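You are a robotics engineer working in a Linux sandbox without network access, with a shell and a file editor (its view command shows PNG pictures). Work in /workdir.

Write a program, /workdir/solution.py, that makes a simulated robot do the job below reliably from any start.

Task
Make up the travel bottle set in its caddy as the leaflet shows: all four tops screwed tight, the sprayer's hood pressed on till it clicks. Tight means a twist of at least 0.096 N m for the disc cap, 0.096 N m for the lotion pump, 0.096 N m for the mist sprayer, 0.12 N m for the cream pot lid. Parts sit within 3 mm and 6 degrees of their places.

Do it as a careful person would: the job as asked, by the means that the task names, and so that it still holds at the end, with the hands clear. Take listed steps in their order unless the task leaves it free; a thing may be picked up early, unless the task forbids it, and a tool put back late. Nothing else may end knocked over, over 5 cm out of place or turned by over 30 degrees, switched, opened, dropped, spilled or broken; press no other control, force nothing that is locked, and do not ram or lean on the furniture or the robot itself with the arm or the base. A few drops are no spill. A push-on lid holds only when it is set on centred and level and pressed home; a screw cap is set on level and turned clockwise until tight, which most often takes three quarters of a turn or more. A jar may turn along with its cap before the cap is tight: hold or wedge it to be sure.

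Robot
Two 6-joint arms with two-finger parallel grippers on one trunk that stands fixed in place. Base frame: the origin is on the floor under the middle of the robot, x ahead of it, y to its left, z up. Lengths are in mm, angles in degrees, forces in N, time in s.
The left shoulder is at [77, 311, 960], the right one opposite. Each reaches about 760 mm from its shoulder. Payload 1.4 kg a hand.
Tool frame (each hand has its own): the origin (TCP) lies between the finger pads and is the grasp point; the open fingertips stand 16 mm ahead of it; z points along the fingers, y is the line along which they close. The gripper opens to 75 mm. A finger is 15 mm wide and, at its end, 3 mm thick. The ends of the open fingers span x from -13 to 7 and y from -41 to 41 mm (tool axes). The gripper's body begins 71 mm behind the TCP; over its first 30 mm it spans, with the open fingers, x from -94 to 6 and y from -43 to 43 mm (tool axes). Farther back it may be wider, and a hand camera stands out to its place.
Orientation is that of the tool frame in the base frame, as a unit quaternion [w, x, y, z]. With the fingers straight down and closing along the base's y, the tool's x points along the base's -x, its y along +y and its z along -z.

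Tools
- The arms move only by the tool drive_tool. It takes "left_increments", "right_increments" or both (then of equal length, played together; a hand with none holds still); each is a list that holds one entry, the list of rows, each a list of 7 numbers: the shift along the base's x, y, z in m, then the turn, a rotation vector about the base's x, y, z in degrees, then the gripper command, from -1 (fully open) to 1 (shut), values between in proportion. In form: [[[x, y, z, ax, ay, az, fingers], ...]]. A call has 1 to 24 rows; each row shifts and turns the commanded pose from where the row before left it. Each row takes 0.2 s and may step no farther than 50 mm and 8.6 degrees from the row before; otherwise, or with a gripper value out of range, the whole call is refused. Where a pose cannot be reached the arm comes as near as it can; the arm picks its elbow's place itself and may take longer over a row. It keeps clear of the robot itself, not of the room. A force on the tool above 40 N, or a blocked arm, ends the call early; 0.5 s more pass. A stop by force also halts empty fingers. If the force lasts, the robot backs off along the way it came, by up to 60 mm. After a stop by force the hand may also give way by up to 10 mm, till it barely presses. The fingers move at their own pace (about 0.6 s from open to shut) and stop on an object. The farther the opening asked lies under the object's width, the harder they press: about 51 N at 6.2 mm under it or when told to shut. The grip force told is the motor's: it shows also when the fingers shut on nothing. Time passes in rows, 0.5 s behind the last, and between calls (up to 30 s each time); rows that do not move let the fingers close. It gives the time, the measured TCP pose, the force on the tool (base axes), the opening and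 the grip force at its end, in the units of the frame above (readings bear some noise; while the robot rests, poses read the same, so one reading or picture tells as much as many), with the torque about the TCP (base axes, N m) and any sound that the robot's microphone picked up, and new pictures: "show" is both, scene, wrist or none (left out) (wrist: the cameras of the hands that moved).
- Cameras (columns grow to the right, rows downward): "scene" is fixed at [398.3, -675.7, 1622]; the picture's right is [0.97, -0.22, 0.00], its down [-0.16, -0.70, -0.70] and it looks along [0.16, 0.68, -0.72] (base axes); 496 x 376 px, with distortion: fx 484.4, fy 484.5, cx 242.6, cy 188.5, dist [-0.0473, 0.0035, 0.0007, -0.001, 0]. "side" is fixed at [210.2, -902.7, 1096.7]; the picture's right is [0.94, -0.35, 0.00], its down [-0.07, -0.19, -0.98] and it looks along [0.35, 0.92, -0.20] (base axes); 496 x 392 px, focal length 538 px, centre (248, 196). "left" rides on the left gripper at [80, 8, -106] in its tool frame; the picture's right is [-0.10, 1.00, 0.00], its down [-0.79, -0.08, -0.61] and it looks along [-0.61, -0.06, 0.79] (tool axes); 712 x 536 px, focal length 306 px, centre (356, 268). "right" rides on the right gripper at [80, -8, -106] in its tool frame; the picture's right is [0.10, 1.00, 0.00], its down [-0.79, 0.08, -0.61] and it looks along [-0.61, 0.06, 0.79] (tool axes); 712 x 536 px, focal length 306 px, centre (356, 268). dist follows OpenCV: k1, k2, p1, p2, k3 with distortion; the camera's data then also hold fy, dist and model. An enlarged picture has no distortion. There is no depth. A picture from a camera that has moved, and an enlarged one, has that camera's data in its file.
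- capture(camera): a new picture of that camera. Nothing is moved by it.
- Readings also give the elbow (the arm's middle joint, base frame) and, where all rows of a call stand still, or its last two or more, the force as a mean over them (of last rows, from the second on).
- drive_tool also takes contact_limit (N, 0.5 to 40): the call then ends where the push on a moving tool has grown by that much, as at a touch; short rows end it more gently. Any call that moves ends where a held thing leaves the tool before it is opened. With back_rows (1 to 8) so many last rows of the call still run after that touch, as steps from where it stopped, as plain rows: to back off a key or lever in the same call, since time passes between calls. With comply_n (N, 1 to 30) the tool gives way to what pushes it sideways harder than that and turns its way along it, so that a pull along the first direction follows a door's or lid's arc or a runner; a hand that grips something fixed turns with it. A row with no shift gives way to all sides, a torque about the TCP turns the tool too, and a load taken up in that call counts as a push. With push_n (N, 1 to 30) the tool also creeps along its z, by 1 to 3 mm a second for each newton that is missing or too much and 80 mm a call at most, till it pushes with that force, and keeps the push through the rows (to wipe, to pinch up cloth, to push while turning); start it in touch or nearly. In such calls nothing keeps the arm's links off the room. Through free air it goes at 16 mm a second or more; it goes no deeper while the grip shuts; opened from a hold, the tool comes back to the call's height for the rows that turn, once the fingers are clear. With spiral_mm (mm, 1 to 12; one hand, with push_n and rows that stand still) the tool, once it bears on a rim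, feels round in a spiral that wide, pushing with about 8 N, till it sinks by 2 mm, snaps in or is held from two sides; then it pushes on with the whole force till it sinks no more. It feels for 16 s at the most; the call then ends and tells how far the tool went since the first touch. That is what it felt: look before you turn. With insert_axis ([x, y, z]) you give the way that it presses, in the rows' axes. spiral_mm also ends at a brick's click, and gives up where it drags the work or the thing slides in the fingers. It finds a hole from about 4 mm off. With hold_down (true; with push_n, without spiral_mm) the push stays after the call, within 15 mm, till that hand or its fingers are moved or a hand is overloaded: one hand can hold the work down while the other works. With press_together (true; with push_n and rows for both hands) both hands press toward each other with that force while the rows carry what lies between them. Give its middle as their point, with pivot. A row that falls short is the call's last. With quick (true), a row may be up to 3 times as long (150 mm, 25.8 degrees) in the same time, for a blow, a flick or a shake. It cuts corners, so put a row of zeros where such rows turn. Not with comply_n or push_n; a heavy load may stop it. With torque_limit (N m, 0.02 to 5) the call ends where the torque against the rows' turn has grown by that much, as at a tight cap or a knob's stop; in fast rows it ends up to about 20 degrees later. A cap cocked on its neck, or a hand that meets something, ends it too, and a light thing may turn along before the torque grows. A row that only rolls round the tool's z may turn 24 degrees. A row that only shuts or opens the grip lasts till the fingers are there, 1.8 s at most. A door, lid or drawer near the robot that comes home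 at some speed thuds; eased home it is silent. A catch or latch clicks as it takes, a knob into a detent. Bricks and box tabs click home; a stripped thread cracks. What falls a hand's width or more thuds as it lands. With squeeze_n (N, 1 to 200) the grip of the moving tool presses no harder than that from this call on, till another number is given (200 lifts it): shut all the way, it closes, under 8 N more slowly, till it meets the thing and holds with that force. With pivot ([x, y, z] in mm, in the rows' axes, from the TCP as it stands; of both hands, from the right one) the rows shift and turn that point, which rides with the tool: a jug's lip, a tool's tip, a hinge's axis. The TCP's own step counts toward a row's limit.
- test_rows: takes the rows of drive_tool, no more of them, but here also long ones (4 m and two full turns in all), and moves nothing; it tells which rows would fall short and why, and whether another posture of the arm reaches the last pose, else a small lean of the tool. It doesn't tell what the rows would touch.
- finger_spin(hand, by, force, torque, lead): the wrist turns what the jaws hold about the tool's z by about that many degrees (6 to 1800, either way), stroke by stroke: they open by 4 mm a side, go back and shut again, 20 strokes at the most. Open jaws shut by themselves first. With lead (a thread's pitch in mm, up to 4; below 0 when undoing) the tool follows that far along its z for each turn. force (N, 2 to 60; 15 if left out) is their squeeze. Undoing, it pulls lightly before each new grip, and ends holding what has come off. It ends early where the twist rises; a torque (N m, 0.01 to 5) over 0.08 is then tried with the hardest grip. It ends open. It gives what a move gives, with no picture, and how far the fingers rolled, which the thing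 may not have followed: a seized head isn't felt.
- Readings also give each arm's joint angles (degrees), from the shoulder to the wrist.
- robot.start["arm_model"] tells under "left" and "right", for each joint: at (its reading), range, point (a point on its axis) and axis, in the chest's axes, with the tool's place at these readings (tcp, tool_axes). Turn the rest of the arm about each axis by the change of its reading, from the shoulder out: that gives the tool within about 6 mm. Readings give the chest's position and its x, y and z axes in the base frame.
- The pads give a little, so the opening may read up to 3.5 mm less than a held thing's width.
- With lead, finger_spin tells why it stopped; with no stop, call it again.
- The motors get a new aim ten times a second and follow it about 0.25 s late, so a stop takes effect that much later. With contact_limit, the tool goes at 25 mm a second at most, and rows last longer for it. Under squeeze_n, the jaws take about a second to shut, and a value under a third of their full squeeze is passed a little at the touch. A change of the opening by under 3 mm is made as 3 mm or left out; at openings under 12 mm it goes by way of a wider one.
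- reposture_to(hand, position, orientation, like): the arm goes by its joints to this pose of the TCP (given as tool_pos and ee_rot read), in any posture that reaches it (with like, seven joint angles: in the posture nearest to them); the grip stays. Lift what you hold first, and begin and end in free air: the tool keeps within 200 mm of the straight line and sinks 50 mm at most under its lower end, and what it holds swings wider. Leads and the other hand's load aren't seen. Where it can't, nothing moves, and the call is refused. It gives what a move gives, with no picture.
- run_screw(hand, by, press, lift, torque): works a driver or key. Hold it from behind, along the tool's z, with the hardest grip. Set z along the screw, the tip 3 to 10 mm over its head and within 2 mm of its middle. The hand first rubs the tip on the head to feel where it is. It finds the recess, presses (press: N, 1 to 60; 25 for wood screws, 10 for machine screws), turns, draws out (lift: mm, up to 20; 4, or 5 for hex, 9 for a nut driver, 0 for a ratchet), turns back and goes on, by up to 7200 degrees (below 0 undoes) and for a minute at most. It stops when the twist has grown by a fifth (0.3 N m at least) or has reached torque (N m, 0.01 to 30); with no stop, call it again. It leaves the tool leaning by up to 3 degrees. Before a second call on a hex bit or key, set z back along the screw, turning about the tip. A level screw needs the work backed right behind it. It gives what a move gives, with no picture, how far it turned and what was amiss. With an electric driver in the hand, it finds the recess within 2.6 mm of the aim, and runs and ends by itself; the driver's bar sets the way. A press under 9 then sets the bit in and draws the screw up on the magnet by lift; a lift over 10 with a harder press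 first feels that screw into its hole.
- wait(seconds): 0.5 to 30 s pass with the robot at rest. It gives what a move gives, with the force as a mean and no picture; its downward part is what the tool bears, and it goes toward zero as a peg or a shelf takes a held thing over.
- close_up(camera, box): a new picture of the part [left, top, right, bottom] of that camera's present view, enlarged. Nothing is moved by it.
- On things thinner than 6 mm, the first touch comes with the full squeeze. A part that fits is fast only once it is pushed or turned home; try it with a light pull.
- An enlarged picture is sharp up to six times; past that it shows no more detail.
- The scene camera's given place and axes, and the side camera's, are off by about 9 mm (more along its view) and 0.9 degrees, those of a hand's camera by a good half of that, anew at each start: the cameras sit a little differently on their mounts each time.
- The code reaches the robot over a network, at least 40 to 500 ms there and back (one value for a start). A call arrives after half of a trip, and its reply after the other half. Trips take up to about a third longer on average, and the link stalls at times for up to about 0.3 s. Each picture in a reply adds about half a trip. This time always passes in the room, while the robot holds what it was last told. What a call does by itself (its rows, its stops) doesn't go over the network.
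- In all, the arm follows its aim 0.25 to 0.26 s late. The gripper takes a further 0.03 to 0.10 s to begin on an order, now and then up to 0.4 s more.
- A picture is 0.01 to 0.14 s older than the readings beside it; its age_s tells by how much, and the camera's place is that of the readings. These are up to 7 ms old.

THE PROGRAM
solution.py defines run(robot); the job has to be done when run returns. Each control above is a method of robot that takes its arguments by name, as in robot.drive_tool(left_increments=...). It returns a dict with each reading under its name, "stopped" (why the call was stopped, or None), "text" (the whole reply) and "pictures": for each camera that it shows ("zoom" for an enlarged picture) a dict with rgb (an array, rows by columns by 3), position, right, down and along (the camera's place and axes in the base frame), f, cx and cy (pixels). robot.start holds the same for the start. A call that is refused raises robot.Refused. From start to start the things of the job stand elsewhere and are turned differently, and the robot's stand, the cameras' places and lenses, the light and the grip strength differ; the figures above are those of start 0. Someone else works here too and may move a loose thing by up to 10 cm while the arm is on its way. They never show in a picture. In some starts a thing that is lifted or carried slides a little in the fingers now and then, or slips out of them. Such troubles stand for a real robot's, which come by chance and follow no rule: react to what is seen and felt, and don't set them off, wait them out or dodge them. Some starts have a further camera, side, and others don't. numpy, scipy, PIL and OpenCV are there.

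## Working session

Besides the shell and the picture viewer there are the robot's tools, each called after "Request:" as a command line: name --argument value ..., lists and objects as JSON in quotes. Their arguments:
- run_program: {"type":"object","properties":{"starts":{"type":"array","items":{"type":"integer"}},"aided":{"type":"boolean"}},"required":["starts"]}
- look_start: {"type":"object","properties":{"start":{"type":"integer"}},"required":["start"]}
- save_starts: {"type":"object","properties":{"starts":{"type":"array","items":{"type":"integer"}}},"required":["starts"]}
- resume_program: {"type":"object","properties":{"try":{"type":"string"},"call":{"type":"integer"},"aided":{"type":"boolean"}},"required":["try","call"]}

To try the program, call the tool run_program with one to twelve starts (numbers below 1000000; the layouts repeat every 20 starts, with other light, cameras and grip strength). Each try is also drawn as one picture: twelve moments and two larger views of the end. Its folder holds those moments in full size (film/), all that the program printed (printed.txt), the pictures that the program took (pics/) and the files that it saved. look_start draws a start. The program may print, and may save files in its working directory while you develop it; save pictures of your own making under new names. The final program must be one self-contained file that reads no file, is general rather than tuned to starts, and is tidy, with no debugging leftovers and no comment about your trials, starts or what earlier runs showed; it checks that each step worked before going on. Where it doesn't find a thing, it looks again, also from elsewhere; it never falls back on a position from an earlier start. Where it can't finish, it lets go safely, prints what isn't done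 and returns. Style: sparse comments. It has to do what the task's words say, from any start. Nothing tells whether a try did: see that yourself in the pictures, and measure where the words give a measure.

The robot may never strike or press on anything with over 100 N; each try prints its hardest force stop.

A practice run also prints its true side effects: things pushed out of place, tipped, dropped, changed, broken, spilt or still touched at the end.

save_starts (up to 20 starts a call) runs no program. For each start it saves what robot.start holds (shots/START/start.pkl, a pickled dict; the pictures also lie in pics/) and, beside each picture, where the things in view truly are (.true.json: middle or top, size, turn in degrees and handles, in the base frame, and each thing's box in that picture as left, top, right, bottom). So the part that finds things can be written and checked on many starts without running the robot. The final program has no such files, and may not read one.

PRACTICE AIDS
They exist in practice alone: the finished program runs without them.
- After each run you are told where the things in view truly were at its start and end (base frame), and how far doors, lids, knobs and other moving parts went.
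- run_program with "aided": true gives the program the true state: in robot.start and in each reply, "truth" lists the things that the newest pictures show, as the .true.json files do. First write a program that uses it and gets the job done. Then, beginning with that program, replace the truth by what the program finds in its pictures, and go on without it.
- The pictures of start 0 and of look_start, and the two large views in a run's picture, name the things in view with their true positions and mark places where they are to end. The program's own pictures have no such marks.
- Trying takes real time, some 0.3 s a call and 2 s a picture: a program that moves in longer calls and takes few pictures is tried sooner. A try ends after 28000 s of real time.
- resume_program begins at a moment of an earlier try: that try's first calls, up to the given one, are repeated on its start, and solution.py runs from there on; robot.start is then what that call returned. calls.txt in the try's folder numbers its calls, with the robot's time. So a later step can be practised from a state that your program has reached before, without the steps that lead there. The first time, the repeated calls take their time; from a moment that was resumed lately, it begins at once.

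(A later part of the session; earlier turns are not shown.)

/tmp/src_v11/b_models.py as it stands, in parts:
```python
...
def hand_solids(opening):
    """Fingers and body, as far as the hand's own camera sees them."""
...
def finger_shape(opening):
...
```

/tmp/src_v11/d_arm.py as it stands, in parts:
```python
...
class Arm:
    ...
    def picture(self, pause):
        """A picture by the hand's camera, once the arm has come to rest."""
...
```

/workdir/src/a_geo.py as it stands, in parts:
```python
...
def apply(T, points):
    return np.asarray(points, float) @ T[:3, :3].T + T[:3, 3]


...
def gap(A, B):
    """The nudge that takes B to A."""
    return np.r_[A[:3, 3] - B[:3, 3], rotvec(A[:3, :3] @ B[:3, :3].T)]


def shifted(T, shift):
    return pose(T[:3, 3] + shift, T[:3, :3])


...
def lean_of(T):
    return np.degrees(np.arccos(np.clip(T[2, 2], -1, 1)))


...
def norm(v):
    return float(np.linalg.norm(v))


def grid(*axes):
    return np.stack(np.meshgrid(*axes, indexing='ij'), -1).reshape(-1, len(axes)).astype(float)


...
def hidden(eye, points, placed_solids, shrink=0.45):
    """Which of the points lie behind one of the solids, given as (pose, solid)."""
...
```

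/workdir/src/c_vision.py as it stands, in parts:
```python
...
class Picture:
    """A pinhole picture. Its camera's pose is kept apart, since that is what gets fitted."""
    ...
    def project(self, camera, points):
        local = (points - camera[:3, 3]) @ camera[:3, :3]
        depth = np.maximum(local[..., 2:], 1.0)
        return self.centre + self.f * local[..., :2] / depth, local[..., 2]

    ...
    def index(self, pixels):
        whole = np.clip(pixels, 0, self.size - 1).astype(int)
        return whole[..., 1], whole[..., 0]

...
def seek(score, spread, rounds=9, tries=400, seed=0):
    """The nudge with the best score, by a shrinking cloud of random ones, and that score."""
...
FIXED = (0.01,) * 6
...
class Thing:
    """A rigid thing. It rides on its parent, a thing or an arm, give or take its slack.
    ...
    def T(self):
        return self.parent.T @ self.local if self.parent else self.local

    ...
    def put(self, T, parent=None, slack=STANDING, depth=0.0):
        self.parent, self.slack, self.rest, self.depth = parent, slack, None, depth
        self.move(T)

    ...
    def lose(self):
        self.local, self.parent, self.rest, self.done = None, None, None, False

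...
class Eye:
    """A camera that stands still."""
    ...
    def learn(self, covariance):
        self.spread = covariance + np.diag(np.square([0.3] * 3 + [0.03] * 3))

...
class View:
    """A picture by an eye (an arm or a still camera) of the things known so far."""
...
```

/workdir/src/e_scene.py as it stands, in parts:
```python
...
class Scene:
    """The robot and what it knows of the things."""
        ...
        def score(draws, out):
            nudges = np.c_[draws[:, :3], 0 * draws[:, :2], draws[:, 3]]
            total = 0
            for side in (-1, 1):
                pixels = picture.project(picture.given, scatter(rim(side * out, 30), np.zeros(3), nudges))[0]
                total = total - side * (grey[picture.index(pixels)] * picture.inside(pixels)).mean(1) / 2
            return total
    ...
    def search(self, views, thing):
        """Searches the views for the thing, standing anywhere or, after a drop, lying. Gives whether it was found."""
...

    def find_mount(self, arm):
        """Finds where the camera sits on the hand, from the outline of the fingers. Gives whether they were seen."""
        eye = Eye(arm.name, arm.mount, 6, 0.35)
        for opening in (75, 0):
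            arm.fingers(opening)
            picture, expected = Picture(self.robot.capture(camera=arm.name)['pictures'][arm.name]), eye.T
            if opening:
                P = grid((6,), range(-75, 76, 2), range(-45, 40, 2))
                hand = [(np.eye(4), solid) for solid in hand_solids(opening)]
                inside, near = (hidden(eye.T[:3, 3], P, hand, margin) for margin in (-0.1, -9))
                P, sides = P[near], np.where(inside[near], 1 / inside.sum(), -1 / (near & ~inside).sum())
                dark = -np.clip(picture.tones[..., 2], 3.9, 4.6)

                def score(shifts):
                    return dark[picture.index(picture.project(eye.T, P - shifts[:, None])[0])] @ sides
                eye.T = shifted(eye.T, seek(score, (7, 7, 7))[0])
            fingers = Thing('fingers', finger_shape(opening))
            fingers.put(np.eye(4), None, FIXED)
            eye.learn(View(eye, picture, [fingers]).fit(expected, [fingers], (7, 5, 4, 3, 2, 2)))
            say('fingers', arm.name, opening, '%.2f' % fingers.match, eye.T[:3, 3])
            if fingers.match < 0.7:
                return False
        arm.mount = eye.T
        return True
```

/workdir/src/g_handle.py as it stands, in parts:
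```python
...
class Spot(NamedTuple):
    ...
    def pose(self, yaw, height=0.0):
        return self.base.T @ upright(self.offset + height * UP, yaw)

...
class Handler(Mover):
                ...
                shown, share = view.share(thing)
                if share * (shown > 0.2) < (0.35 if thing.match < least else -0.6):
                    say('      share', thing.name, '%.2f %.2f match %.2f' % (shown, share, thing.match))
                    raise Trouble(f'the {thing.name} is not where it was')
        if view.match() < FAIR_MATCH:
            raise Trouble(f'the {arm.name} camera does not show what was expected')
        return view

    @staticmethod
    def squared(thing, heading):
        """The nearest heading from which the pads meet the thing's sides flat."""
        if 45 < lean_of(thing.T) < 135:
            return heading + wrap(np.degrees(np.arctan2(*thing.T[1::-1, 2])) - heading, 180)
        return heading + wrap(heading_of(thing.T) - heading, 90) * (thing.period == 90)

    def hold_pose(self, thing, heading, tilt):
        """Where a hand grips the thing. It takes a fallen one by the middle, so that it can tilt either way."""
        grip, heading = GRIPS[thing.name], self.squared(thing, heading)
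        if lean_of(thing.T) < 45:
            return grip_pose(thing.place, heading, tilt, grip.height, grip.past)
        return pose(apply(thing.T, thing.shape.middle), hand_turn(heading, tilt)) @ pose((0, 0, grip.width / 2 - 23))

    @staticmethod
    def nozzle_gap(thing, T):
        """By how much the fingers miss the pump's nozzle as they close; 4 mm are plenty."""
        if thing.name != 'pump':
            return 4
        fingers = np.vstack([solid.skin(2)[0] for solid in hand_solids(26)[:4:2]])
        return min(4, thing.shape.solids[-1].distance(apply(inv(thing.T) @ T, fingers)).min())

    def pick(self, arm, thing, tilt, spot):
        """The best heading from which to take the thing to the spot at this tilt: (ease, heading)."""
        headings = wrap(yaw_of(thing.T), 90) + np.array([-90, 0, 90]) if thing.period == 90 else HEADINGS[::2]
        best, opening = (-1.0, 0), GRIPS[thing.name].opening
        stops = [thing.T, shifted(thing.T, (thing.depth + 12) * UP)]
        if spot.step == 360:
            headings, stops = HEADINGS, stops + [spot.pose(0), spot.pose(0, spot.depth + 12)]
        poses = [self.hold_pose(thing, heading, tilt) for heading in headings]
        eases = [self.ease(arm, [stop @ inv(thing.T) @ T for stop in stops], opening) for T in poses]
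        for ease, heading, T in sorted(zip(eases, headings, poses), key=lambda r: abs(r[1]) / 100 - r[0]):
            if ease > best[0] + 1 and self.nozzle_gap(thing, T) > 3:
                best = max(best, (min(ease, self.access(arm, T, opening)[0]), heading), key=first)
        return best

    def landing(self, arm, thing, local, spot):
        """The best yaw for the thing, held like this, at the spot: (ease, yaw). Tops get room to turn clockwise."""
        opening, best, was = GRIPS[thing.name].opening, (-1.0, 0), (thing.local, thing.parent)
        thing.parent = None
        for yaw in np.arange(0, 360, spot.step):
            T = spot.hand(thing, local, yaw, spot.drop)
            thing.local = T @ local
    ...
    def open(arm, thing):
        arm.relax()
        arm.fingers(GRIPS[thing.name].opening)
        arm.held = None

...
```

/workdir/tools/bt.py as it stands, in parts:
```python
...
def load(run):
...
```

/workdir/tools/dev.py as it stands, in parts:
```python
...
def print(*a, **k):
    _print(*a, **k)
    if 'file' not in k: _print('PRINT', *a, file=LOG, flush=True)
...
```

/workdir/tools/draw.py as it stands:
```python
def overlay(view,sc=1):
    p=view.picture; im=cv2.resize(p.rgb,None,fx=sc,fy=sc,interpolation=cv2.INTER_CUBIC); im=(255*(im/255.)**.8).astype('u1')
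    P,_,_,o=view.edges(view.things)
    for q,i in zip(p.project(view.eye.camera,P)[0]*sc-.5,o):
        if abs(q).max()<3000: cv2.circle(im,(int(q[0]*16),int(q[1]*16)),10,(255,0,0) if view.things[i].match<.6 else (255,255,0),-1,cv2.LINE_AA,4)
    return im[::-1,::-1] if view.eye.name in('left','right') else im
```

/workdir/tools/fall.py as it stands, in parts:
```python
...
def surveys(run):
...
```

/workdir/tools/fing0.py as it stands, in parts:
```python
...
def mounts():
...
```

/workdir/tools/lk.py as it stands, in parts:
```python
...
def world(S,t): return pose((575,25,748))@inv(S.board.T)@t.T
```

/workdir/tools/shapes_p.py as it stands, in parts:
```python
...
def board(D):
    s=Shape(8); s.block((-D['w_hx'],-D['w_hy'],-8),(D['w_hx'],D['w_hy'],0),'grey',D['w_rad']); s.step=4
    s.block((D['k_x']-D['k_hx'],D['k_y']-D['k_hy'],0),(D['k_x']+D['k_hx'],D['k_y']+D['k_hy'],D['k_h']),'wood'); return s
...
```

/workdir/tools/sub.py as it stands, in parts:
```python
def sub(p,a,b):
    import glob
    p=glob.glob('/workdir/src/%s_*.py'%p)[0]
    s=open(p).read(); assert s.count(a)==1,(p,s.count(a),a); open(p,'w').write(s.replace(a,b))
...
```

```bash
cd /workdir; ls runs/034_start304 runs/034_start304/pics; cat runs/034_start304/calls.txt; cat tools/mont.py; cat tools/bt.py | head -60
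```

```text
runs/034_start304:
calls.txt
film
film.png
pics
printed.txt
solution.py

runs/034_start304/pics:
000_left.json
000_left.png
000_right.json
000_right.png
000_scene.json
000_scene.png
000_side.json
000_side.png
004_left.json
004_left.png
008_left.json
008_left.png
012_left.json
012_left.png
1 3.8 s drive_tool
2 5.3 s drive_tool
3 5.7 s capture
4 8.9 s drive_tool
5 10.4 s drive_tool
6 10.9 s capture
7 14.4 s drive_tool
8 15.9 s drive_tool
9 16.3 s capture
import sys
from PIL import Image, ImageDraw
def mont(files,out,cols=3,scale=1.0):
    ims=[Image.open(f).convert('RGB') for f in files]
    if scale!=1: ims=[i.resize((int(i.width*scale),int(i.height*scale)),Image.LANCZOS) for i in ims]
    w=max(i.width for i in ims);h=max(i.height for i in ims)
    rows=(len(ims)+cols-1)//cols
    W=Image.new('RGB',(w*min(cols,len(ims)),h*rows))
    for k,im in enumerate(ims):
        ImageDraw.Draw(im).text((3,3),files[k].split('/')[-1],fill=(255,255,0))
        W.paste(im,((k%cols)*w,(k//cols)*h))
    W.save(out)
if __name__=='__main__':
    mont(sys.argv[4:],sys.argv[1],int(sys.argv[2]),float(sys.argv[3]))
"""start-up looks on all recorded runs with a disturbed board guess: bt.py part parts tries scale"""
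import sys; sys.path.insert(0,'/workdir/tools')
from lk import *
import rep,itertools
def load(run):
    out=[]
    for S,arm,named,truth,d,reset in itertools.islice(looks(run),4):
        if len(out)<3:
            R=S.robot; i=d['n']+1
            while R.C[i+1][0]=='wait' and R.C[i+2][0]=='capture': i+=2
            r=R.get(i)
            if R.C[i-1][0]=='wait': arm.note(R.C[i-1][2])
            out.append((arm.name,arm.reading,arm.play.copy(),arm.opening,arm.mount,r['pictures'][arm.name]))
    return S,out
def boot(S,data,B,find=False):
    for t in S.things: t.lose()
    S.board.put(B,None,FIXED); arm=getattr(S,data[0][0]); arm.terms,arm.terms_cov,arm.white=arm.USUAL.copy(),np.diag(arm.SPREAD**2),WHITE
    res=[]; views=[]
    for name,arm.reading,arm.play,arm.opening,arm.mount,pic in data:
        arm.loosen(.2); arm.T,arm.slope=arm.model(arm.reading,arm.play)
        arm.picture=lambda pause:Picture(pic)
        views.append(S.look(arm).freeze()); res.append((S.board.match,S.board.support,inv(S.board.T)@arm.camera))
    return res,views
RUNS=[os.path.basename(r) for r in sorted(glob.glob('/workdir/runs/0*_start*')) if int(os.path.basename(r)[:3])>=24 and os.path.exists(r+'/looks.pkl')]
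if __name__=='__main__':
    part,parts,tries=map(int,sys.argv[1:4]); scale=float(sys.argv[4])
    for run in RUNS[part::parts]:
        S,data=load(run); B=S.board.T; rng=np.random.default_rng(int(run.split('start')[1])); rs=[]
        for k in range(tries):
            rs.append(boot(S,data,nudged(B,(k>0)*scale*rng.normal(0,1,6)*(15,15,15,0,0,1)))[0])
        best=max(rs,key=lambda r:sum(m*s for m,s,_ in r))
        print(run,' | '.join(' '.join('%.2f/%d'%(m,s) for m,s,_ in r)+' e%.0f'%norm(gap(r[2][2],best[2][2])[:3])+(' BAD' if norm(gap(r[2][2],best[2][2])[:3])>4 or min(m for m,_,_ in r)<.8 else '') for r in rs),flush=True)
```

```bash
cd /workdir; python tools/mont.py /tmp/m.png 2 0.9 runs/034_start304/pics/000_left.png runs/034_start304/pics/004_left.png runs/034_start304/pics/008_left.png runs/034_start304/pics/012_left.png; cat runs/034_start304/pics/004_left.json; grep -h "^fingers" runs/03[12]_start*/log.txt | awk '{print $2,$3,$4}' | sort | awk '{k=$1" "$2; n[k]++; if(!(k in m)||$3<m[k])m[k]=$3; s[k]+=$3} END{for(k in n)print k,n[k],m[k],s[k]/n[k]}'
```

```text
{"position": [267.0, 369.8, 959.2], "right": [0.0315, 0.9943, 0.1013], "down": [-0.3261, -0.0857, 0.9415], "along": [0.9448, -0.0628, 0.3216], "f": 306.3, "cx": 356.0, "cy": 268.0, "age_s": 0.117}left 0 20 1.00 1
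right 75 20 0.99 0.9985
left 75 20 0.99 0.998
right 0 20 1.00 1
```

View /tmp/m.png

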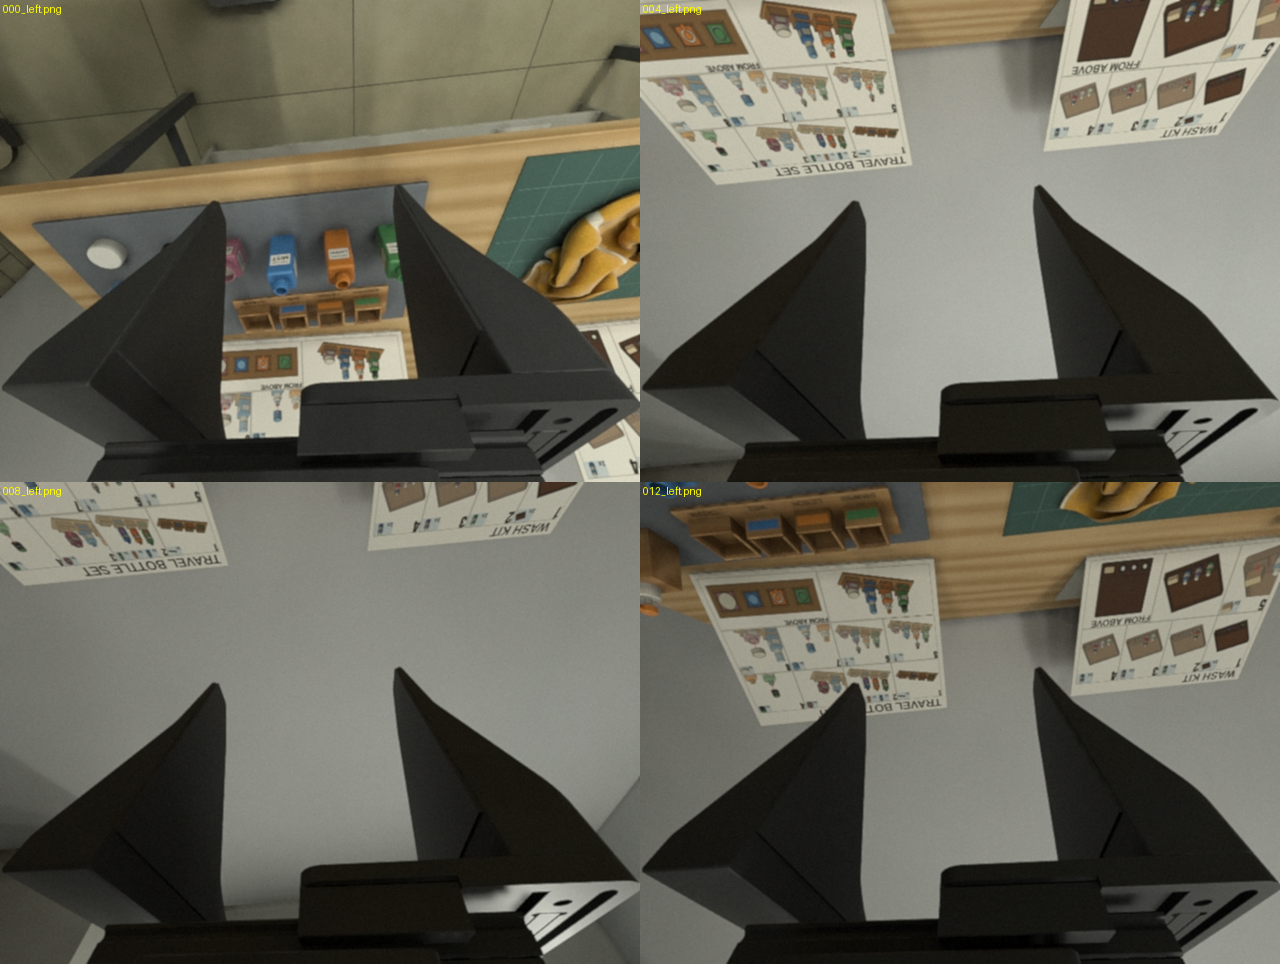

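```bash
cd /workdir; cat tools/rep.py | head -60; cat tools/draw.py; cat tools/lk.py; ls shots | tr '\n' ' '
```

```text
"""offline helpers: from rep import *"""
import glob,pickle,os,sys,time
for _f in sorted(glob.glob('/workdir/src/[a-h]_*.py')): exec(compile(open(_f).read(),_f,'exec'))
exec(open('/workdir/tools/draw.py').read())
np.set_printoptions(precision=2, suppress=True, linewidth=220)
Job.done=property(lambda S:{t.name for t in S.things if t.done},lambda S,v:[setattr(t,'done',t.name in v) for t in S.things])
def calls(p):
    f=open(p,'rb')
    while 1:
        try: yield pickle.load(f)
        except EOFError: return
class Replay:
    Refused=RuntimeError
    def __init__(s,run):
        s.run=run; s.C=list(calls(run+'/calls.pkl')); s.n=0; s.t=0; s.files={}; seen={}
        for i,(name,k,r) in enumerate(s.C):
            for c in r['pictures']:
                fs=sorted(glob.glob('%s/pics/*_%s*.png'%(run,c)),key=lambda f:int(os.path.basename(f).split('_')[0])); s.files[i,c]=fs[seen.get(c,0)] if seen.get(c,0)<len(fs) else None; seen[c]=seen.get(c,0)+1
        s.start=s.get(0)
    def get(s,i):
        r=dict(s.C[i][2]); r['pictures']={c:dict(p,rgb=cv2.imread(s.files[i,c])[:,:,::-1].copy()) for c,p in r['pictures'].items()}; return r
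    def __getattr__(s,name):
        def call(**k):
            s.n+=1; assert s.C[s.n][0]==name,(s.n,name,s.C[s.n][0]); return s.get(s.n)
        return call
def overlay(view,sc=1):
    p=view.picture; im=cv2.resize(p.rgb,None,fx=sc,fy=sc,interpolation=cv2.INTER_CUBIC); im=(255*(im/255.)**.8).astype('u1')
    P,_,_,o=view.edges(view.things)
    for q,i in zip(p.project(view.eye.camera,P)[0]*sc-.5,o):
        if abs(q).max()<3000: cv2.circle(im,(int(q[0]*16),int(q[1]*16)),10,(255,0,0) if view.things[i].match<.6 else (255,255,0),-1,cv2.LINE_AA,4)
    return im[::-1,::-1] if view.eye.name in('left','right') else im
"""iterate over the dumped looks of a run with the current src"""
from rep import *
import rep
rep.say=lambda *a:None; rep.save_state=lambda *a:None
TRUE=dict(green='green refill bottle',orange='orange refill bottle',blue='blue refill bottle',pot='pink cream pot',disc='disc cap',pump='lotion pump',sprayer='mist sprayer',hood='sprayer hood',lid='cream pot lid',caddy='bottle caddy')
def looks(run,want=lambda d:True):
    R=Replay('/workdir/runs/'+run); S=Job(R); nodes={**S.named,'left':S.left,'right':S.right,None:None}
    for d in calls(R.run+'/looks.pkl'):
        if d['n']+1>=len(R.C) or R.C[d['n']+1][0]!='capture' or not want(d): continue
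        def reset(d=d):
            e=pickle.loads(pickle.dumps(d))
            for k,(l,p,sl,r,dp) in e['things'].items(): t=S.named[k]; t.local,t.parent,t.slack,t.rest,t.depth=l,nodes[p],sl,r,dp
            for a in S.arms: vars(a).update(e['arms'][a.name]); a.held=nodes[a.held]
            S.done=e['done']; S.holes={S.named[k]:Spot(S.block,o,TUBE) for k,o in e['holes'].items()}; R.n=e['n']
        reset()
        tr=R.C[d['n']+1][2].get('truth') or []; tr=tr['things'] if isinstance(tr,dict) else tr
        truth={k:t for k,v in TRUE.items() for t in tr if t['name']==v}
        yield S,nodes[d['arm']],[S.named[k] for k in d['named']],truth,d,reset
def world(S,t): return pose((575,25,748))@inv(S.board.T)@t.T
0 1 10 11 12 13 14 15 16 17 18 19 2 3 4 5 6 7 8 9 
```

```bash
cd /workdir; cat > /tmp/fm.py <<'E'
import sys; sys.path.insert(0,'/workdir/tools')
from rep import *
import rep,json
rep.say=print
def pic(f):
    d=json.load(open(f[:-3]+'json')); d['rgb']=cv2.imread(f)[:,:,::-1].copy(); return d
st=pickle.load(open('/workdir/shots/0/start.pkl','rb'))
class R:
    start=st
    def capture(s,camera): return {'pictures':{camera:s.p}}
r=R(); S=Scene(r); arm=S.left; arm.fingers=lambda o:None
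print(arm.mount[:3,3])
_fit=View.fit; ims=[]
def fit(v,*a):
    print('before',v.eye.T[:3,3]); ims.append(overlay(v)); o=_fit(v,*a); ims.append(overlay(v)); print('after',gap(v.eye.T,a[0])); return o
View.fit=fit
for n in ('004','008','012'):
    r.p=pic('/workdir/runs/034_start304/pics/%s_left.png'%n); print(S.find_mount(arm))
cv2.imwrite('/tmp/m.png',np.hstack(ims[:2])[:,:,::-1])
E
python /tmp/fm.py; grep -h "^fingers" runs/0[23]*_start*/log.txt | grep " 75 " | sed 's/[][]/ /g' | awk '{print $2,$4,$5,$6,$7}' > /tmp/mounts.txt; python - <<'E'
import numpy as np
L=[l.split() for l in open('/tmp/mounts.txt')]
for s in('left','right'):
    a=np.array([l[1:] for l in L if l[0]==s],float); a=np.unique(a.round(0),axis=0); print(s,len(a),a.mean(0),a.std(0),a.min(0),a.max(0))
E
```

```text
[  79.74    7.58 -106.54]
before [  64.44   12.9  -100.55]
after [-12.28   5.67  -6.06  -0.09  -0.09  -0.01]
fingers left 75 0.29 [  67.46   13.25 -112.6 ]
False
before [ 63.95  12.73 -99.7 ]
after [-19.37   3.89  18.56  -0.03  -0.2   -0.15]
fingers left 75 1.00 [ 60.37  11.47 -87.98]
before [ 60.37  11.47 -87.98]
after [ 0.02 -0.05  0.01 -0.01 -0.   -0.01]
fingers left 0 0.01 [ 60.4   11.42 -87.97]
False
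before [  65.09   13.   -103.02]
after [-14.14   5.28  -0.12   0.02  -0.01  -0.05]
fingers left 75 0.44 [  65.61   12.86 -106.66]
False
left 96 [   1.           78.25          7.26041667 -104.65625   ] [0.         3.89176481 3.35486212 4.8644718 ] [   1.   68.   -2. -115.] [  1.  89.  15. -93.]
right 94 [   1.           78.72340426   -7.38297872 -104.86170213] [0.         4.11381755 3.37735381 4.93058424] [   1.   70.  -15. -118.] [  1.  91.   1. -94.]
```

View /tmp/m.png

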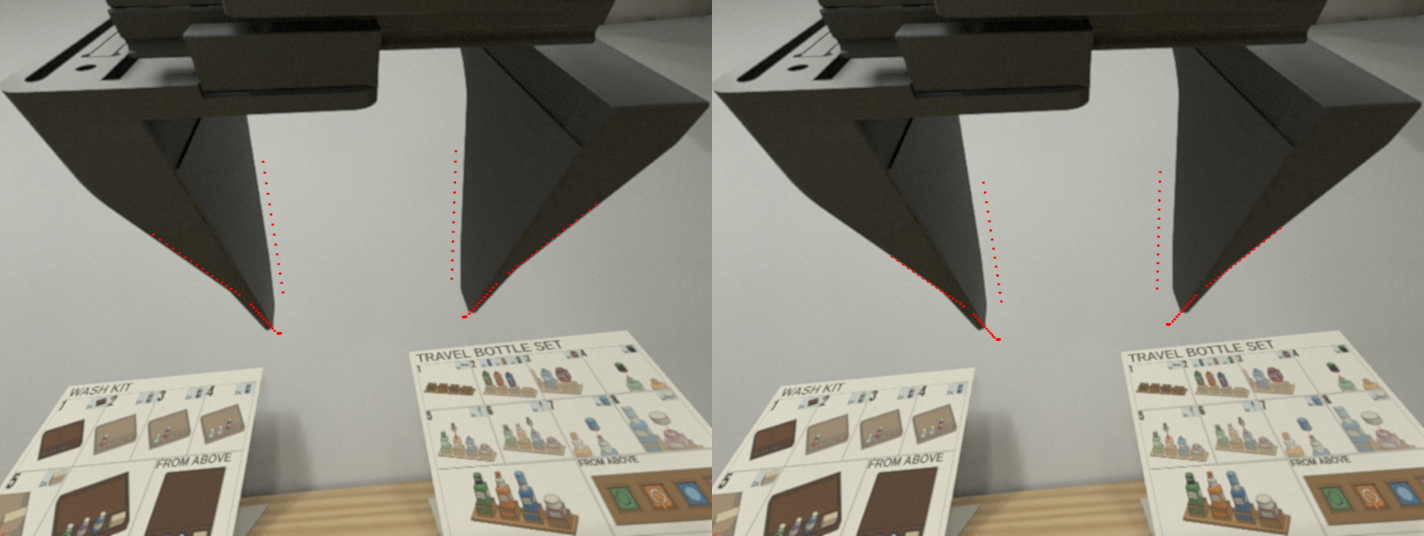

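```bash
cd /workdir; cat tools/sub.py; python - <<'E'
import sys; sys.path.insert(0,'/workdir/tools')
from sub import *
sub('e','''                def score(shifts):
                    return dark[picture.index(picture.project(eye.T, P - shifts[:, None])[0])] @ sides
                eye.T = shifted(eye.T, seek(score, (7, 7, 7))[0])
''','''                def score(shifts):
                    return dark[picture.index(picture.project(eye.T, P - shifts[:, None] @ eye.T[:3, :3].T)[0])] @ sides
                eye.T = eye.T @ pose(max((seek(score, (8, 8, 25), 14, seed=k) for k in range(3)), key=itemgetter(1))[0])
''')
E
cat > /tmp/fm2.py <<'E'
import sys; sys.path.insert(0,'/workdir/tools')
from rep import *
import rep,json
out=[]; rep.say=lambda *a:out.append(a)
def pic(f):
    d=json.load(open(f[:-3]+'json')); d['rgb']=cv2.imread(f)[:,:,::-1].copy(); return d
st=pickle.load(open('/workdir/shots/0/start.pkl','rb'))
class R:
    start=st
    def capture(s,camera): return {'pictures':{camera:s.p.pop(0) if len(s.p)>1 else s.p[0]}}
r=R(); S=Scene(r)
arm=S.left; arm.fingers=lambda o:None
for n in ('004','008','012'):
    r.p=[pic('/workdir/runs/034_start304/pics/%s_left.png'%n)]; out.clear(); S.find_mount(arm); print(out[0])
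rng=np.random.default_rng(0); part=int(sys.argv[1]); bad=n=0; worst=0
for run in sorted(glob.glob('/workdir/runs/03[124]_start*'))[part::2]:
    if '304' in run: continue
    for arm in S.arms:
        arm.fingers=lambda o:None
        fs=sorted(glob.glob(run+'/pics/*_%s.png'%arm.name),key=lambda f:int(os.path.basename(f).split('_')[0]))[1:3]
        arm.mount=arm.given_mount; r.p=[pic(f) for f in fs]; assert S.find_mount(arm); M=arm.mount
        for k in range(4):
            d=rng.normal(0,1,3)*(8,8,0)+(0,0,rng.choice([-1,1])*rng.uniform(15,35))
            arm.mount=arm.given_mount.copy(); arm.mount[:3,3]=(M@pose(d))[:3,3]; r.p=[pic(f) for f in fs]; t0=time.time(); ok=S.find_mount(arm); n+=1
            e=gap(arm.mount,M)
            if not ok or norm(e[:3])>1: bad+=1; print(run[-12:],arm.name,d,ok,e)
            else: worst=max(worst,norm(e[:3]))
print(n,bad,worst,time.time()-t0)
E
python /tmp/fm2.py 0 > /tmp/o0 & python /tmp/fm2.py 1 > /tmp/o1; wait; cat /tmp/o0 /tmp/o1
```

```text
def sub(p,a,b):
    import glob
    p=glob.glob('/workdir/src/%s_*.py'%p)[0]
    s=open(p).read(); assert s.count(a)==1,(p,s.count(a),a); open(p,'w').write(s.replace(a,b))
def span(p,a,b,new):
    import glob
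    p=glob.glob('/workdir/src/%s_*.py'%p)[0]
    s=open(p).read(); i=s.index(a); j=s.index(b,i); open(p,'w').write(s[:i]+new+s[j:])
Still running in the background as job /tmp/bash_jobs.1000/bf032d79c9d2 (pid 15641).
```

```bash
cat /tmp/o0 /tmp/o1
```

```text
('fingers', 'left', 75, '1.00', array([ 60.35,  11.52, -87.91]))
('fingers', 'left', 75, '1.00', array([ 60.36,  11.49, -87.97]))
('fingers', 'left', 75, '0.41', array([  65.51,   12.81, -105.91]))
032_start107 right [ 22.05   8.33 -34.48] False [ 16.51  20.57 -32.38  -0.06  -0.09  -0.24]
032_start112 left [  4.47 -30.18  30.06] False [ 4.92  5.05 42.24  0.02  0.13 -0.33]
034_start308 right [ -5.7   -2.76 -33.83] False [ 22.26  -7.82 -25.07  -0.3    0.07  -0.07]
112 3 0.5120920946289154 5.886411190032959
('fingers', 'left', 75, '1.00', array([ 60.35,  11.52, -87.91]))
('fingers', 'left', 75, '1.00', array([ 60.36,  11.49, -87.97]))
('fingers', 'left', 75, '0.41', array([  65.51,   12.81, -105.91]))
/031_start93 left [  8.03  -4.94 -33.98] False [ 23.7   10.57 -23.88  -0.29  -0.15  -0.25]
034_start309 right [ 2.95 -2.65 33.  ] False [-17.69   4.64  27.76  -0.3   -0.08   0.07]
120 2 0.37643567994697036 2.8807406425476074
```

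```bash
cd /workdir; python - <<'E'
import sys; sys.path.insert(0,'/workdir/tools')
from sub import *
s=open('src/e_scene.py').read(); i=s.index('    def find_mount')
s=s[:i]+'''    @staticmethod
    def mounts(picture, given):
        """Seats of a hand's camera, ever farther along its view, from which the open fingers cover what is dark."""
        P = grid((6,), range(-75, 76, 2), range(-45, 40, 2))
        hand = [(np.eye(4), solid) for solid in hand_solids(75)]
        inside, near = (hidden(given[:3, 3], P, hand, margin) for margin in (-0.1, -9))
        P, sides = P[near], np.where(inside[near], 1 / inside.sum(), -1 / (near & ~inside).sum())
        dark = -np.clip(picture.tones[..., 2], 3.9, 4.6)
        for along in (0, 10, -10, 20, -20, 30, -30):
            T = given @ pose((0, 0, along))

            def score(shifts):
                return dark[picture.index(picture.project(T, P - shifts[:, None] @ T[:3, :2].T)[0])] @ sides
            yield T @ pose((*seek(score, (8, 8), 6)[0], 0))

    def find_mount(self, arm):
        """Finds where the camera sits on the hand, from the outline of the fingers. Gives whether they were seen."""
        eye = Eye(arm.name, arm.mount, 6, 0.35)
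        for opening in (75, 0):
            arm.fingers(opening)
            picture, expected = Picture(self.robot.capture(camera=arm.name)['pictures'][arm.name]), eye.T
            fingers = Thing('fingers', finger_shape(opening))
            fingers.put(np.eye(4), None, FIXED)
            for T in self.mounts(picture, expected) if opening else [expected]:
                eye.T = T
                covariance = View(eye, picture, [fingers]).fit(expected, [fingers], (7, 7, 5, 4, 3, 2, 2))
                say('fingers', arm.name, opening, '%.2f' % fingers.match, eye.T[:3, 3])
                if fingers.match > 0.85:
                    break
            else:
                return False
            eye.learn(covariance)
        arm.mount = eye.T
        return True
'''
open('src/e_scene.py','w').write(s)
E
sed -i 's/print(out\[0\])/print([o[3] for o in out],[o[4] for o in out if float(o[3])>.8])/; s/for k in range(4):/for k in range(3):/' /tmp/fm2.py
sed -i 's/M=arm.mount$/M=arm.mount; ref=[l for l in open(run+"\/log.txt") if l.startswith("fingers %s 0"%arm.name)] if os.path.exists(run+"\/log.txt") else []; ref and print("ref",(M[:3,3]-np.array(ref[0].split("[")[1].split("]")[0].split(),float)).round(2),out[-1][3],end=" ")/' /tmp/fm2.py
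export OMP_NUM_THREADS=1 OPENBLAS_NUM_THREADS=1; timeout 550 python /tmp/fm2.py 0 > /tmp/o0 & timeout 550 python /tmp/fm2.py 1 > /tmp/o1; wait; cat /tmp/o0 /tmp/o1
```

```text
['0.29', '0.32', '0.30', '1.00', '0.01'] [array([ 60.36,  11.52, -87.93])]
['0.30', '0.30', '0.30', '1.00', '0.01'] [array([ 60.36,  11.5 , -87.98])]
['0.41', '0.42', '0.41', '1.00', '0.07'] [array([ 60.33,  11.52, -87.91])]
ref [ 0.02 -0.06  0.02] 1.00 ref [ 0.01 -0.08  0.09] 1.00 ref [-0.03 -0.02 -0.01] 1.00 ref [ 0.02 -0.11 -0.02] 1.00 ref [-0.01 -0.02 -0.02] 1.00 ref [ 0.01 -0.01  0.01] 1.00 ref [ 0.05 -0.23 -0.04] 1.00 ref [-0.   -0.08  0.02] 1.00 ref [ 0.02 -0.02  0.03] 1.00 ref [-0.03 -0.09 -0.  ] 1.00 ref [ 0.04 -0.11  0.02] 1.00 ref [ 0.   -0.07  0.01] 1.00 ref [-0.04  0.01 -0.05] 1.00 ref [-0.01 -0.09  0.01] 1.00 ref [0.01 0.03 0.02] 1.00 ref [ 0.02 -0.05  0.05] 1.00 ref [ 0.06 -0.11 -0.01] 1.00 ref [-0.   -0.07  0.  ] 1.00 ref [-0.09 -0.06 -0.07] 1.00 ref [-0.06 -0.15  0.01] 1.00 84 0 0.4237324432643002 1.8819591999053955
['0.29', '0.32', '0.30', '1.00', '0.01'] [array([ 60.36,  11.52, -87.93])]
['0.30', '0.30', '0.30', '1.00', '0.01'] [array([ 60.36,  11.5 , -87.98])]
['0.41', '0.42', '0.41', '1.00', '0.07'] [array([ 60.33,  11.52, -87.91])]
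ref [ 0.03 -0.14 -0.02] 1.00 ref [ 0.02 -0.06  0.04] 1.00 ref [-0.02 -0.14 -0.02] 1.00 ref [-0.01 -0.18  0.02] 1.00 ref [ 0.02 -0.13  0.03] 1.00 ref [-0.   -0.2   0.04] 1.00 ref [ 0.01 -0.21 -0.06] 1.00 ref [-0.05 -0.17  0.01] 1.00 ref [-0.03 -0.03 -0.05] 1.00 ref [ 0.02 -0.16 -0.04] 1.00 ref [ 0.04 -0.16 -0.01] 1.00 ref [-0.01 -0.2   0.02] 1.00 ref [ 0.   -0.02  0.  ] 1.00 ref [ 0.01 -0.1  -0.01] 1.00 ref [ 0.02 -0.16 -0.02] 1.00 ref [-0.01 -0.13  0.06] 1.00 ref [ 0.02 -0.18 -0.02] 1.00 ref [ 0.02 -0.1   0.03] 1.00 ref [-0.03 -0.11 -0.06] 1.00 ref [-0.01 -0.11  0.03] 1.00 90 0 0.5004295157286358 2.9404215812683105
```

```bash
cd /workdir; cp src/e_scene.py /tmp/e_scene_v12b.py; cat > /tmp/h1.py <<'E'
import sys; sys.path.insert(0,'/workdir/tools')
from fall import *
# collect survey views of hood, lid, disc with truth
out=[]
for run in sys.argv[2:]:
  seen=set()
  try:
    for k,(S,views,tr,n) in enumerate(surveys(run)):
        for name in ('hood','lid','disc'):
            t=S.named[name]
            if name not in tr or t.parent is not None: continue
            d=tr[name]; key=(name,round(d['tilt']/20),*np.round(np.array(d['centre'])/6))
            if key in seen: continue
            seen.add(key)
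            was=(t.local,t.parent,t.slack,t.rest,t.depth); t.lose(); S.dropped=True
            if S.search(views,t):
                e=apply(world(S,t),t.shape.middle)-d['centre']
                crops=[]
                for v in views:
                    c,z=v.picture.project(v.eye.camera,apply(t.T,t.shape.middle)); 
                    solids=v.eye.solids()+[s for o in v.things if o is not t for s in o.solids()]
                    crops.append((v.eye.camera,v.picture.rgb,v.picture.f,v.picture.centre,v.picture.white,solids))
                out.append(dict(run=run,k=k,name=name,truth=d,T=t.T,e=e,crops=crops,board=S.board.T)); print(run,k,name,d['tilt'],d['yaw'],'%.0f'%lean_of(t.T),e.round(1),flush=True)
            t.local,t.parent,t.slack,t.rest,t.depth=was
  except Exception as e: print(run,repr(e))
  pickle.dump(out,open('/tmp/hol_%s.pkl'%run,'wb')); out=[]
E
export OMP_NUM_THREADS=1 OPENBLAS_NUM_THREADS=1; (python /tmp/h1.py 0 033_start200 033_start201 033_start202 033_start203 032_start116 > /tmp/o0 2>&1 & python /tmp/h1.py 1 033_start205 033_start206 033_start208 033_start215 > /tmp/o1 2>&1; wait); cat /tmp/o0 /tmp/o1
```

```text
Still running in the background as job /tmp/bash_jobs.1000/9c58b7a351a0 (pid 15777).
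```

```bash
cd /workdir; cat /tmp/q3.py; cat tools/dry.py; cat /tmp/o0 /tmp/o1
```

```text
import sys; sys.path.insert(0,'/workdir/tools')
from lk import *
rng=np.random.default_rng(int(sys.argv[2]))
S,arm,named,truth,d,reset=next(looks(sys.argv[1],lambda d:d['named']==['green']))
for k in range(int(sys.argv[3])):
    reset(); t=S.named[rng.choice(['green','orange','blue','pot','disc','hood','hood','lid'])]; t.lose()
    for o in STEPS[:STEPS.index(t.name)]:
        if o in POCKETS: S.named[o].seat(S.caddy,upright((0,POCKETS[o][0],6)),SEATED)
        else: S.named[o].lose()
    while 1:
        p=apply(S.board.T,(rng.uniform(-120,5),rng.uniform(-120,220),0))
        if all(np.linalg.norm(apply(o.T,o.shape.spots)[:,:2]-p[:2],axis=1).min()>(48 if t.period else 30) for o in S.things[1:] if o.known): break
    lean=180 if rng.random()<.25 and t.name in('hood','disc','lid','pot') else 90; yaw=rng.uniform(-180,180)
    t.put(upright(p,yaw)@t.shape.tipped((0,lean,0))); t0=time.time(); out=[]
    for n in range(4):
        if lean_of(t.T)<45: break
        c,g=min((S.righting(a,t) for a in S.arms),key=first)
        if not g: out.append('NONE'); break
        a=g[0]; local=inv(S.hold_pose(t,*g[1:]))@t.T
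        for s in S.ways_down(a,t,*S.free_spots(t)[:14]):
            e,y=S.landing(a,t,local,s)
            if e>=0: break
        T=s.hand(t,local,y,s.drop); X=T@local
        out.append('%s h%d t%d -> h%.0f t%.0f lean%d e%.0f at %s'%(a.name[0],g[1],g[2],heading_of(T),-np.degrees(np.arcsin(T[2,0])),s.lean,e,(s.offset[:2]+(575,25)).astype(int)))
        t.put(t.shape.lowered(turn_about(X[:3,3],unit(np.cross(X[:3,2],UP))*wrap(lean_of(X),90))@X,S.board.place[2]))
    print(t.name,(apply(inv(S.board.T),p)[:2]+(575,25)).astype(int),lean,'%.0f'%yaw,'|',' | '.join(out),'%.0fs'%(time.time()-t0),flush=True)
"""kinematic dry run: dry.py RUN seed [p_move p_slide p_drop]"""
import sys; sys.path.insert(0,'/workdir/tools')
from lk import *
import rep,traceback
def main(run,seed,pm=.15,ps=.06,pd=.01,verbose=False):
    rng=np.random.default_rng(seed)
    S=next(looks(run,lambda d:d['named']==['green']))[0]
    log=[]; stat=dict(calls=0,rows=0,looks=0,minclear=99,minroom=99)
    def say(*a):
        s=' '.join(map(str,a)).replace('np.float64','').replace('np.int64','')
        if s[:4] in('PLAN','SWIN','PRES','TROU','SLID','DROP','WARN','MOVE','TIGH'): log.append(s); verbose and print(s,flush=True)
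    rep.say=say; angle={}
    # another stand of the robot
    D=shifted(turn_about(S.board.place,UP*rng.normal(0,2)),rng.normal(0,1,3)*(8,10,8))
    for t in S.things:
        if t.parent is None: t.move(D@t.T)
    def near(arm):
        c=[t for t in S.things[3:] if t.known and t.name in GRIPS]
        t=min(c,key=lambda t:norm(apply(arm.T,PAD_CORNER)-t.place-GRIPS[t.name].height*UP))
        return t if norm(apply(arm.T,PAD_CORNER)-t.place-GRIPS[t.name].height*UP)<20 and not (t.name=='hood' and t.parent is S.named['sprayer']) else None
    def follow(arm,path,push=None):
        stat['calls']+=1; stat['rows']+=len(path)+2
        h0=heading_of(arm.T); top=near(arm) if arm.grip==0 and not arm.held and arm.opening>5 else None
        if path:
            fine=[T for a,b in zip([arm.T]+path,path) for T in between(a,b,10,3)]
            if arm.grip>0 or arm.held:
                c=min(S.clearance(arm,T,load=not arm.held or (len(path)>8 and traceback.extract_stack()[-4].name not in ("take","deliver","lower","retreat"))) for T in fine[::2]+fine[-1:])
                if c<0 : say('WARN clearance %.1f'%c,arm.name,traceback.extract_stack()[-3].name,traceback.extract_stack()[-4].name)
                stat['minclear']=min(stat['minclear'],round(c,1))
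            r=min(arm.room(T) for T in fine[::3]+fine[-1:]); stat['minroom']=min(stat['minroom'],round(r,1))
            if r<-2: say('WARN room %.1f'%r,arm.name,traceback.extract_stack()[-3].name,traceback.extract_stack()[-4].name)
            arm.reading=arm.command=arm.reading_for(shifted(path[-1],rng.normal(0,1,3)*(.5,.6,.8)))
        arm.T,arm.slope=arm.model(arm.reading,arm.play); arm.lead=np.zeros(6); arm.bias=np.zeros(6); arm.heard='snap'
        arm.twist=.04+rng.normal(0,.02)
        if top and top.name in THREADS and top.parent in S.things[3:]:
            a=angle[top]=angle.get(top,0)+h0-heading_of(arm.T)
            arm.twist+=np.clip((a-693)/15,0,1)*THREADS[top.name].tight*1.25+np.clip((a-720)*.04,0,.15)
            if a>722: S.caddy.move(turn_about(top.place,-UP*(a-722)*.7)@shifted(S.caddy.T,rng.normal(0,1,3)*(1,1,0))); angle[top]=722
        if arm.held and len(path)>6 and rng.random()<pd and arm.held.name not in TUBED:
            t=arm.held; arm.opening=0; lost[t]=place(t); return 'the held thing left the tool'
    def fingers(arm,opening,squeeze=None):
        stat['calls']+=1; stat['rows']+=5; arm.grip=opening; t=arm.held or near(arm)
        arm.opening=opening or (GRIPS[t.name].width-.8 if t and t not in lost else 0)
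    lost={}
    def place(t):
        for _ in range(999):
            a=rng.uniform(0,7); p=t.place+rng.uniform(50,100)*np.array([np.cos(a),np.sin(a),0]); p[2]=S.board.place[2]
            q=apply(inv(S.board.T),p)
            if (np.abs(q[:2])<(130,240)).all() and all(np.linalg.norm(apply(o.T,o.shape.spots)[:,:2]-p[:2],axis=1).min()>40 for o in S.things[1:] if o is not t and o.known): break
        say('MOVE',t.name,q.round()); return upright(p,rng.uniform(-45,45))
    class V:
        def freeze(s): return s
    def look(arm,*things): stat['looks']+=1; return V()
    moved=set()
    def watch(arm,*things,least=0):
        stat['looks']+=1
        t=things[-1] if things else None
        if least==.6 and t not in moved and t.name in GRIPS:
            moved.add(t)
            if rng.random()<pm: t.move(place(t)); raise Trouble('moved')
    def check_hold(arm,*things,least=0,bumped=0):
        t=arm.held; stat['looks']+=1
        if not S.grips(arm,t): raise Trouble('slipped')
        if rng.random()<ps and not least:
            k=rng.choice([.3,1]); a=rng.choice([-1,1,1])*k*rng.uniform(10,20)
            t.seat(arm,shifted(turn_about(np.zeros(3),(0,-a,0))@t.local,arm.T[2,:3]*(1,0,1)*-k*rng.uniform(2,7)*min(1,t.shape.middle[2]/20+.3)),GRIPPED); say('SLID',t.name,round(a)); return True
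    def sink(arm,goal,lowest=0): follow(arm,[goal(0)]); stat['calls']+=5; return 0
    def review(views):
        for t,T in lost.items(): t.put(T)
        lost.clear()
    Arm.follow=follow; Arm.fingers=fingers
    S.look=look; S.watch=watch; S.check_hold=check_hold; S.sink=sink; S.review=review; S.find_nozzle=lambda *a:None; S.calibrate=lambda:None
    t0=time.time(); err=None
    try: S.work(); S.stand_down()
    except Trouble as e: err='FAILED '+str(e)
    except Exception: err='CRASH '+traceback.format_exc()
    odd=[l for l in log if l[:4] in('TROU','WARN') and 'moved' not in l]
    print(run,seed,err or 'ok',stat,'plans',sum(l[:4]=='PLAN' for l in log),'caddy %.0f'%wrap(yaw_of(S.caddy.T)-yaw_of(S.board.T)),'%.0fs'%(time.time()-t0),flush=True)
    if not verbose and (err or odd):
        for i,l in enumerate(log):
            if l in odd or l[:4] in('MOVE','SLID') or (i+1<len(log) and log[i+1] in odd): print('      ',l[:150])
if __name__=='__main__':
    if sys.argv[1]=='many':
        for seed in range(int(sys.argv[2]),int(sys.argv[3])): main('021_start'+'012568'[seed%6],seed,*map(float,sys.argv[4:]))
    else: main(sys.argv[1],int(sys.argv[2]),*map(float,sys.argv[3:]),verbose=True)
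033_start200 0 hood 0 180.0 180 [-0.7  0.8 -0.3]
033_start200 0 lid 0 -90.0 180 [-0.5  0.3  0.2]
033_start200 0 disc 0 -90.0 0 [ 0.1 -0.1  0.2]
033_start200 1 disc 180 -6.0 180 [-0.3 -0.4  0.2]
033_start201 0 hood 0 180.0 180 [-0.6  0.7 -0.3]
033_start201 0 lid 0 -90.0 180 [-0.3  0.3  0.2]
033_start201 0 disc 0 -90.0 0 [ 0.4 -0.2  0.2]
033_start201 1 hood 90 174.0 90 [1.1 0.4 0. ]
033_start201 2 hood 0 -176.0 180 [-0.1  0.6 -0.3]
033_start201 3 disc 180 28.0 180 [-0.1 -0.3  0.2]
033_start201 4 disc 90 -172.0 90 [-0.2 -0.4 -0.2]
033_start201 5 disc 90 164.0 90 [-0.1  1.3 -0.2]
033_start201 10 lid 180 -161.0 180 [ 0.7 -0.   0.2]
033_start201 13 hood 90 180.0 90 [ 0.   0.3 -0. ]
033_start201 15 hood 180 45.0 180 [ 0.2  0.5 -0.3]
033_start201 16 hood 90 -36.0 90 [-0.4 -0.   0. ]
033_start201 17 hood 180 141.0 180 [ 0.9 -0.2 -0.3]
033_start201 18 hood 90 22.0 90 [ 0.  -0.1  0. ]
033_start202 0 hood 0 180.0 180 [-0.8  0.8 -0.3]
033_start202 0 lid 0 -90.0 0 [-0.   0.   0.2]
033_start202 0 disc 0 -90.0 0 [0.1 0.1 0.2]
033_start202 1 hood 180 -88.0 180 [ 0.   0.7 -0.3]
033_start202 2 hood 90 2.0 90 [-0.1  0.3 -0. ]
033_start205 0 hood 0 180.0 180 [-0.8  0.9 -0.3]
033_start205 0 lid 0 -90.0 180 [-0.3  0.4  0.2]
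033_start205 0 disc 0 -90.0 0 [0.2 0.  0.2]
033_start205 1 lid 180 -149.0 180 [0.8 0.  0.2]
033_start206 0 hood 0 180.0 180 [-0.7  1.  -0.3]
033_start206 0 lid 0 -90.0 180 [-0.4  0.5  0.2]
033_start206 0 disc 0 -90.0 0 [0.1 0.  0.2]
033_start206 1 lid 180 -159.0 180 [1.2 0.3 0.2]
033_start206 7 disc 180 -21.0 180 [-0.4 -0.3  0.2]
033_start208 0 hood 0 180.0 180 [-0.6  0.7 -0.3]
033_start208 0 lid 0 -90.0 180 [-0.4  0.4  0.2]
033_start208 0 disc 0 -90.0 0 [ 0.3 -0.2  0.2]
033_start208 1 hood 90 -175.0 90 [ 0.4  0.8 -0. ]
033_start208 2 hood 90 -165.0 90 [0.7 1.  0. ]
033_start208 3 hood 180 -134.0 180 [ 0.7 -0.  -0.3]
033_start208 5 hood 0 -49.0 180 [-1.1  1.2 -0.3]
033_start208 7 disc 90 -168.0 90 [ 0.4  0.4 -0.2]
033_start208 8 disc 180 10.0 180 [-0.8 -0.5  0.2]
033_start208 9 disc 94 -174.0 90 [-0.5 -0.6 -0.2]
033_start208 10 disc 90 2.0 90 [-0.2 -0.3 -0.2]
033_start208 12 disc 0 167.0 0 [-0.7  0.1  0.2]
033_start215 0 hood 0 180.0 180 [-0.5  0.9 -0.3]
033_start215 0 lid 0 -90.0 180 [-0.2  0.3  0.2]
033_start215 0 disc 0 -90.0 0 [ 0.2 -0.3  0.2]
```

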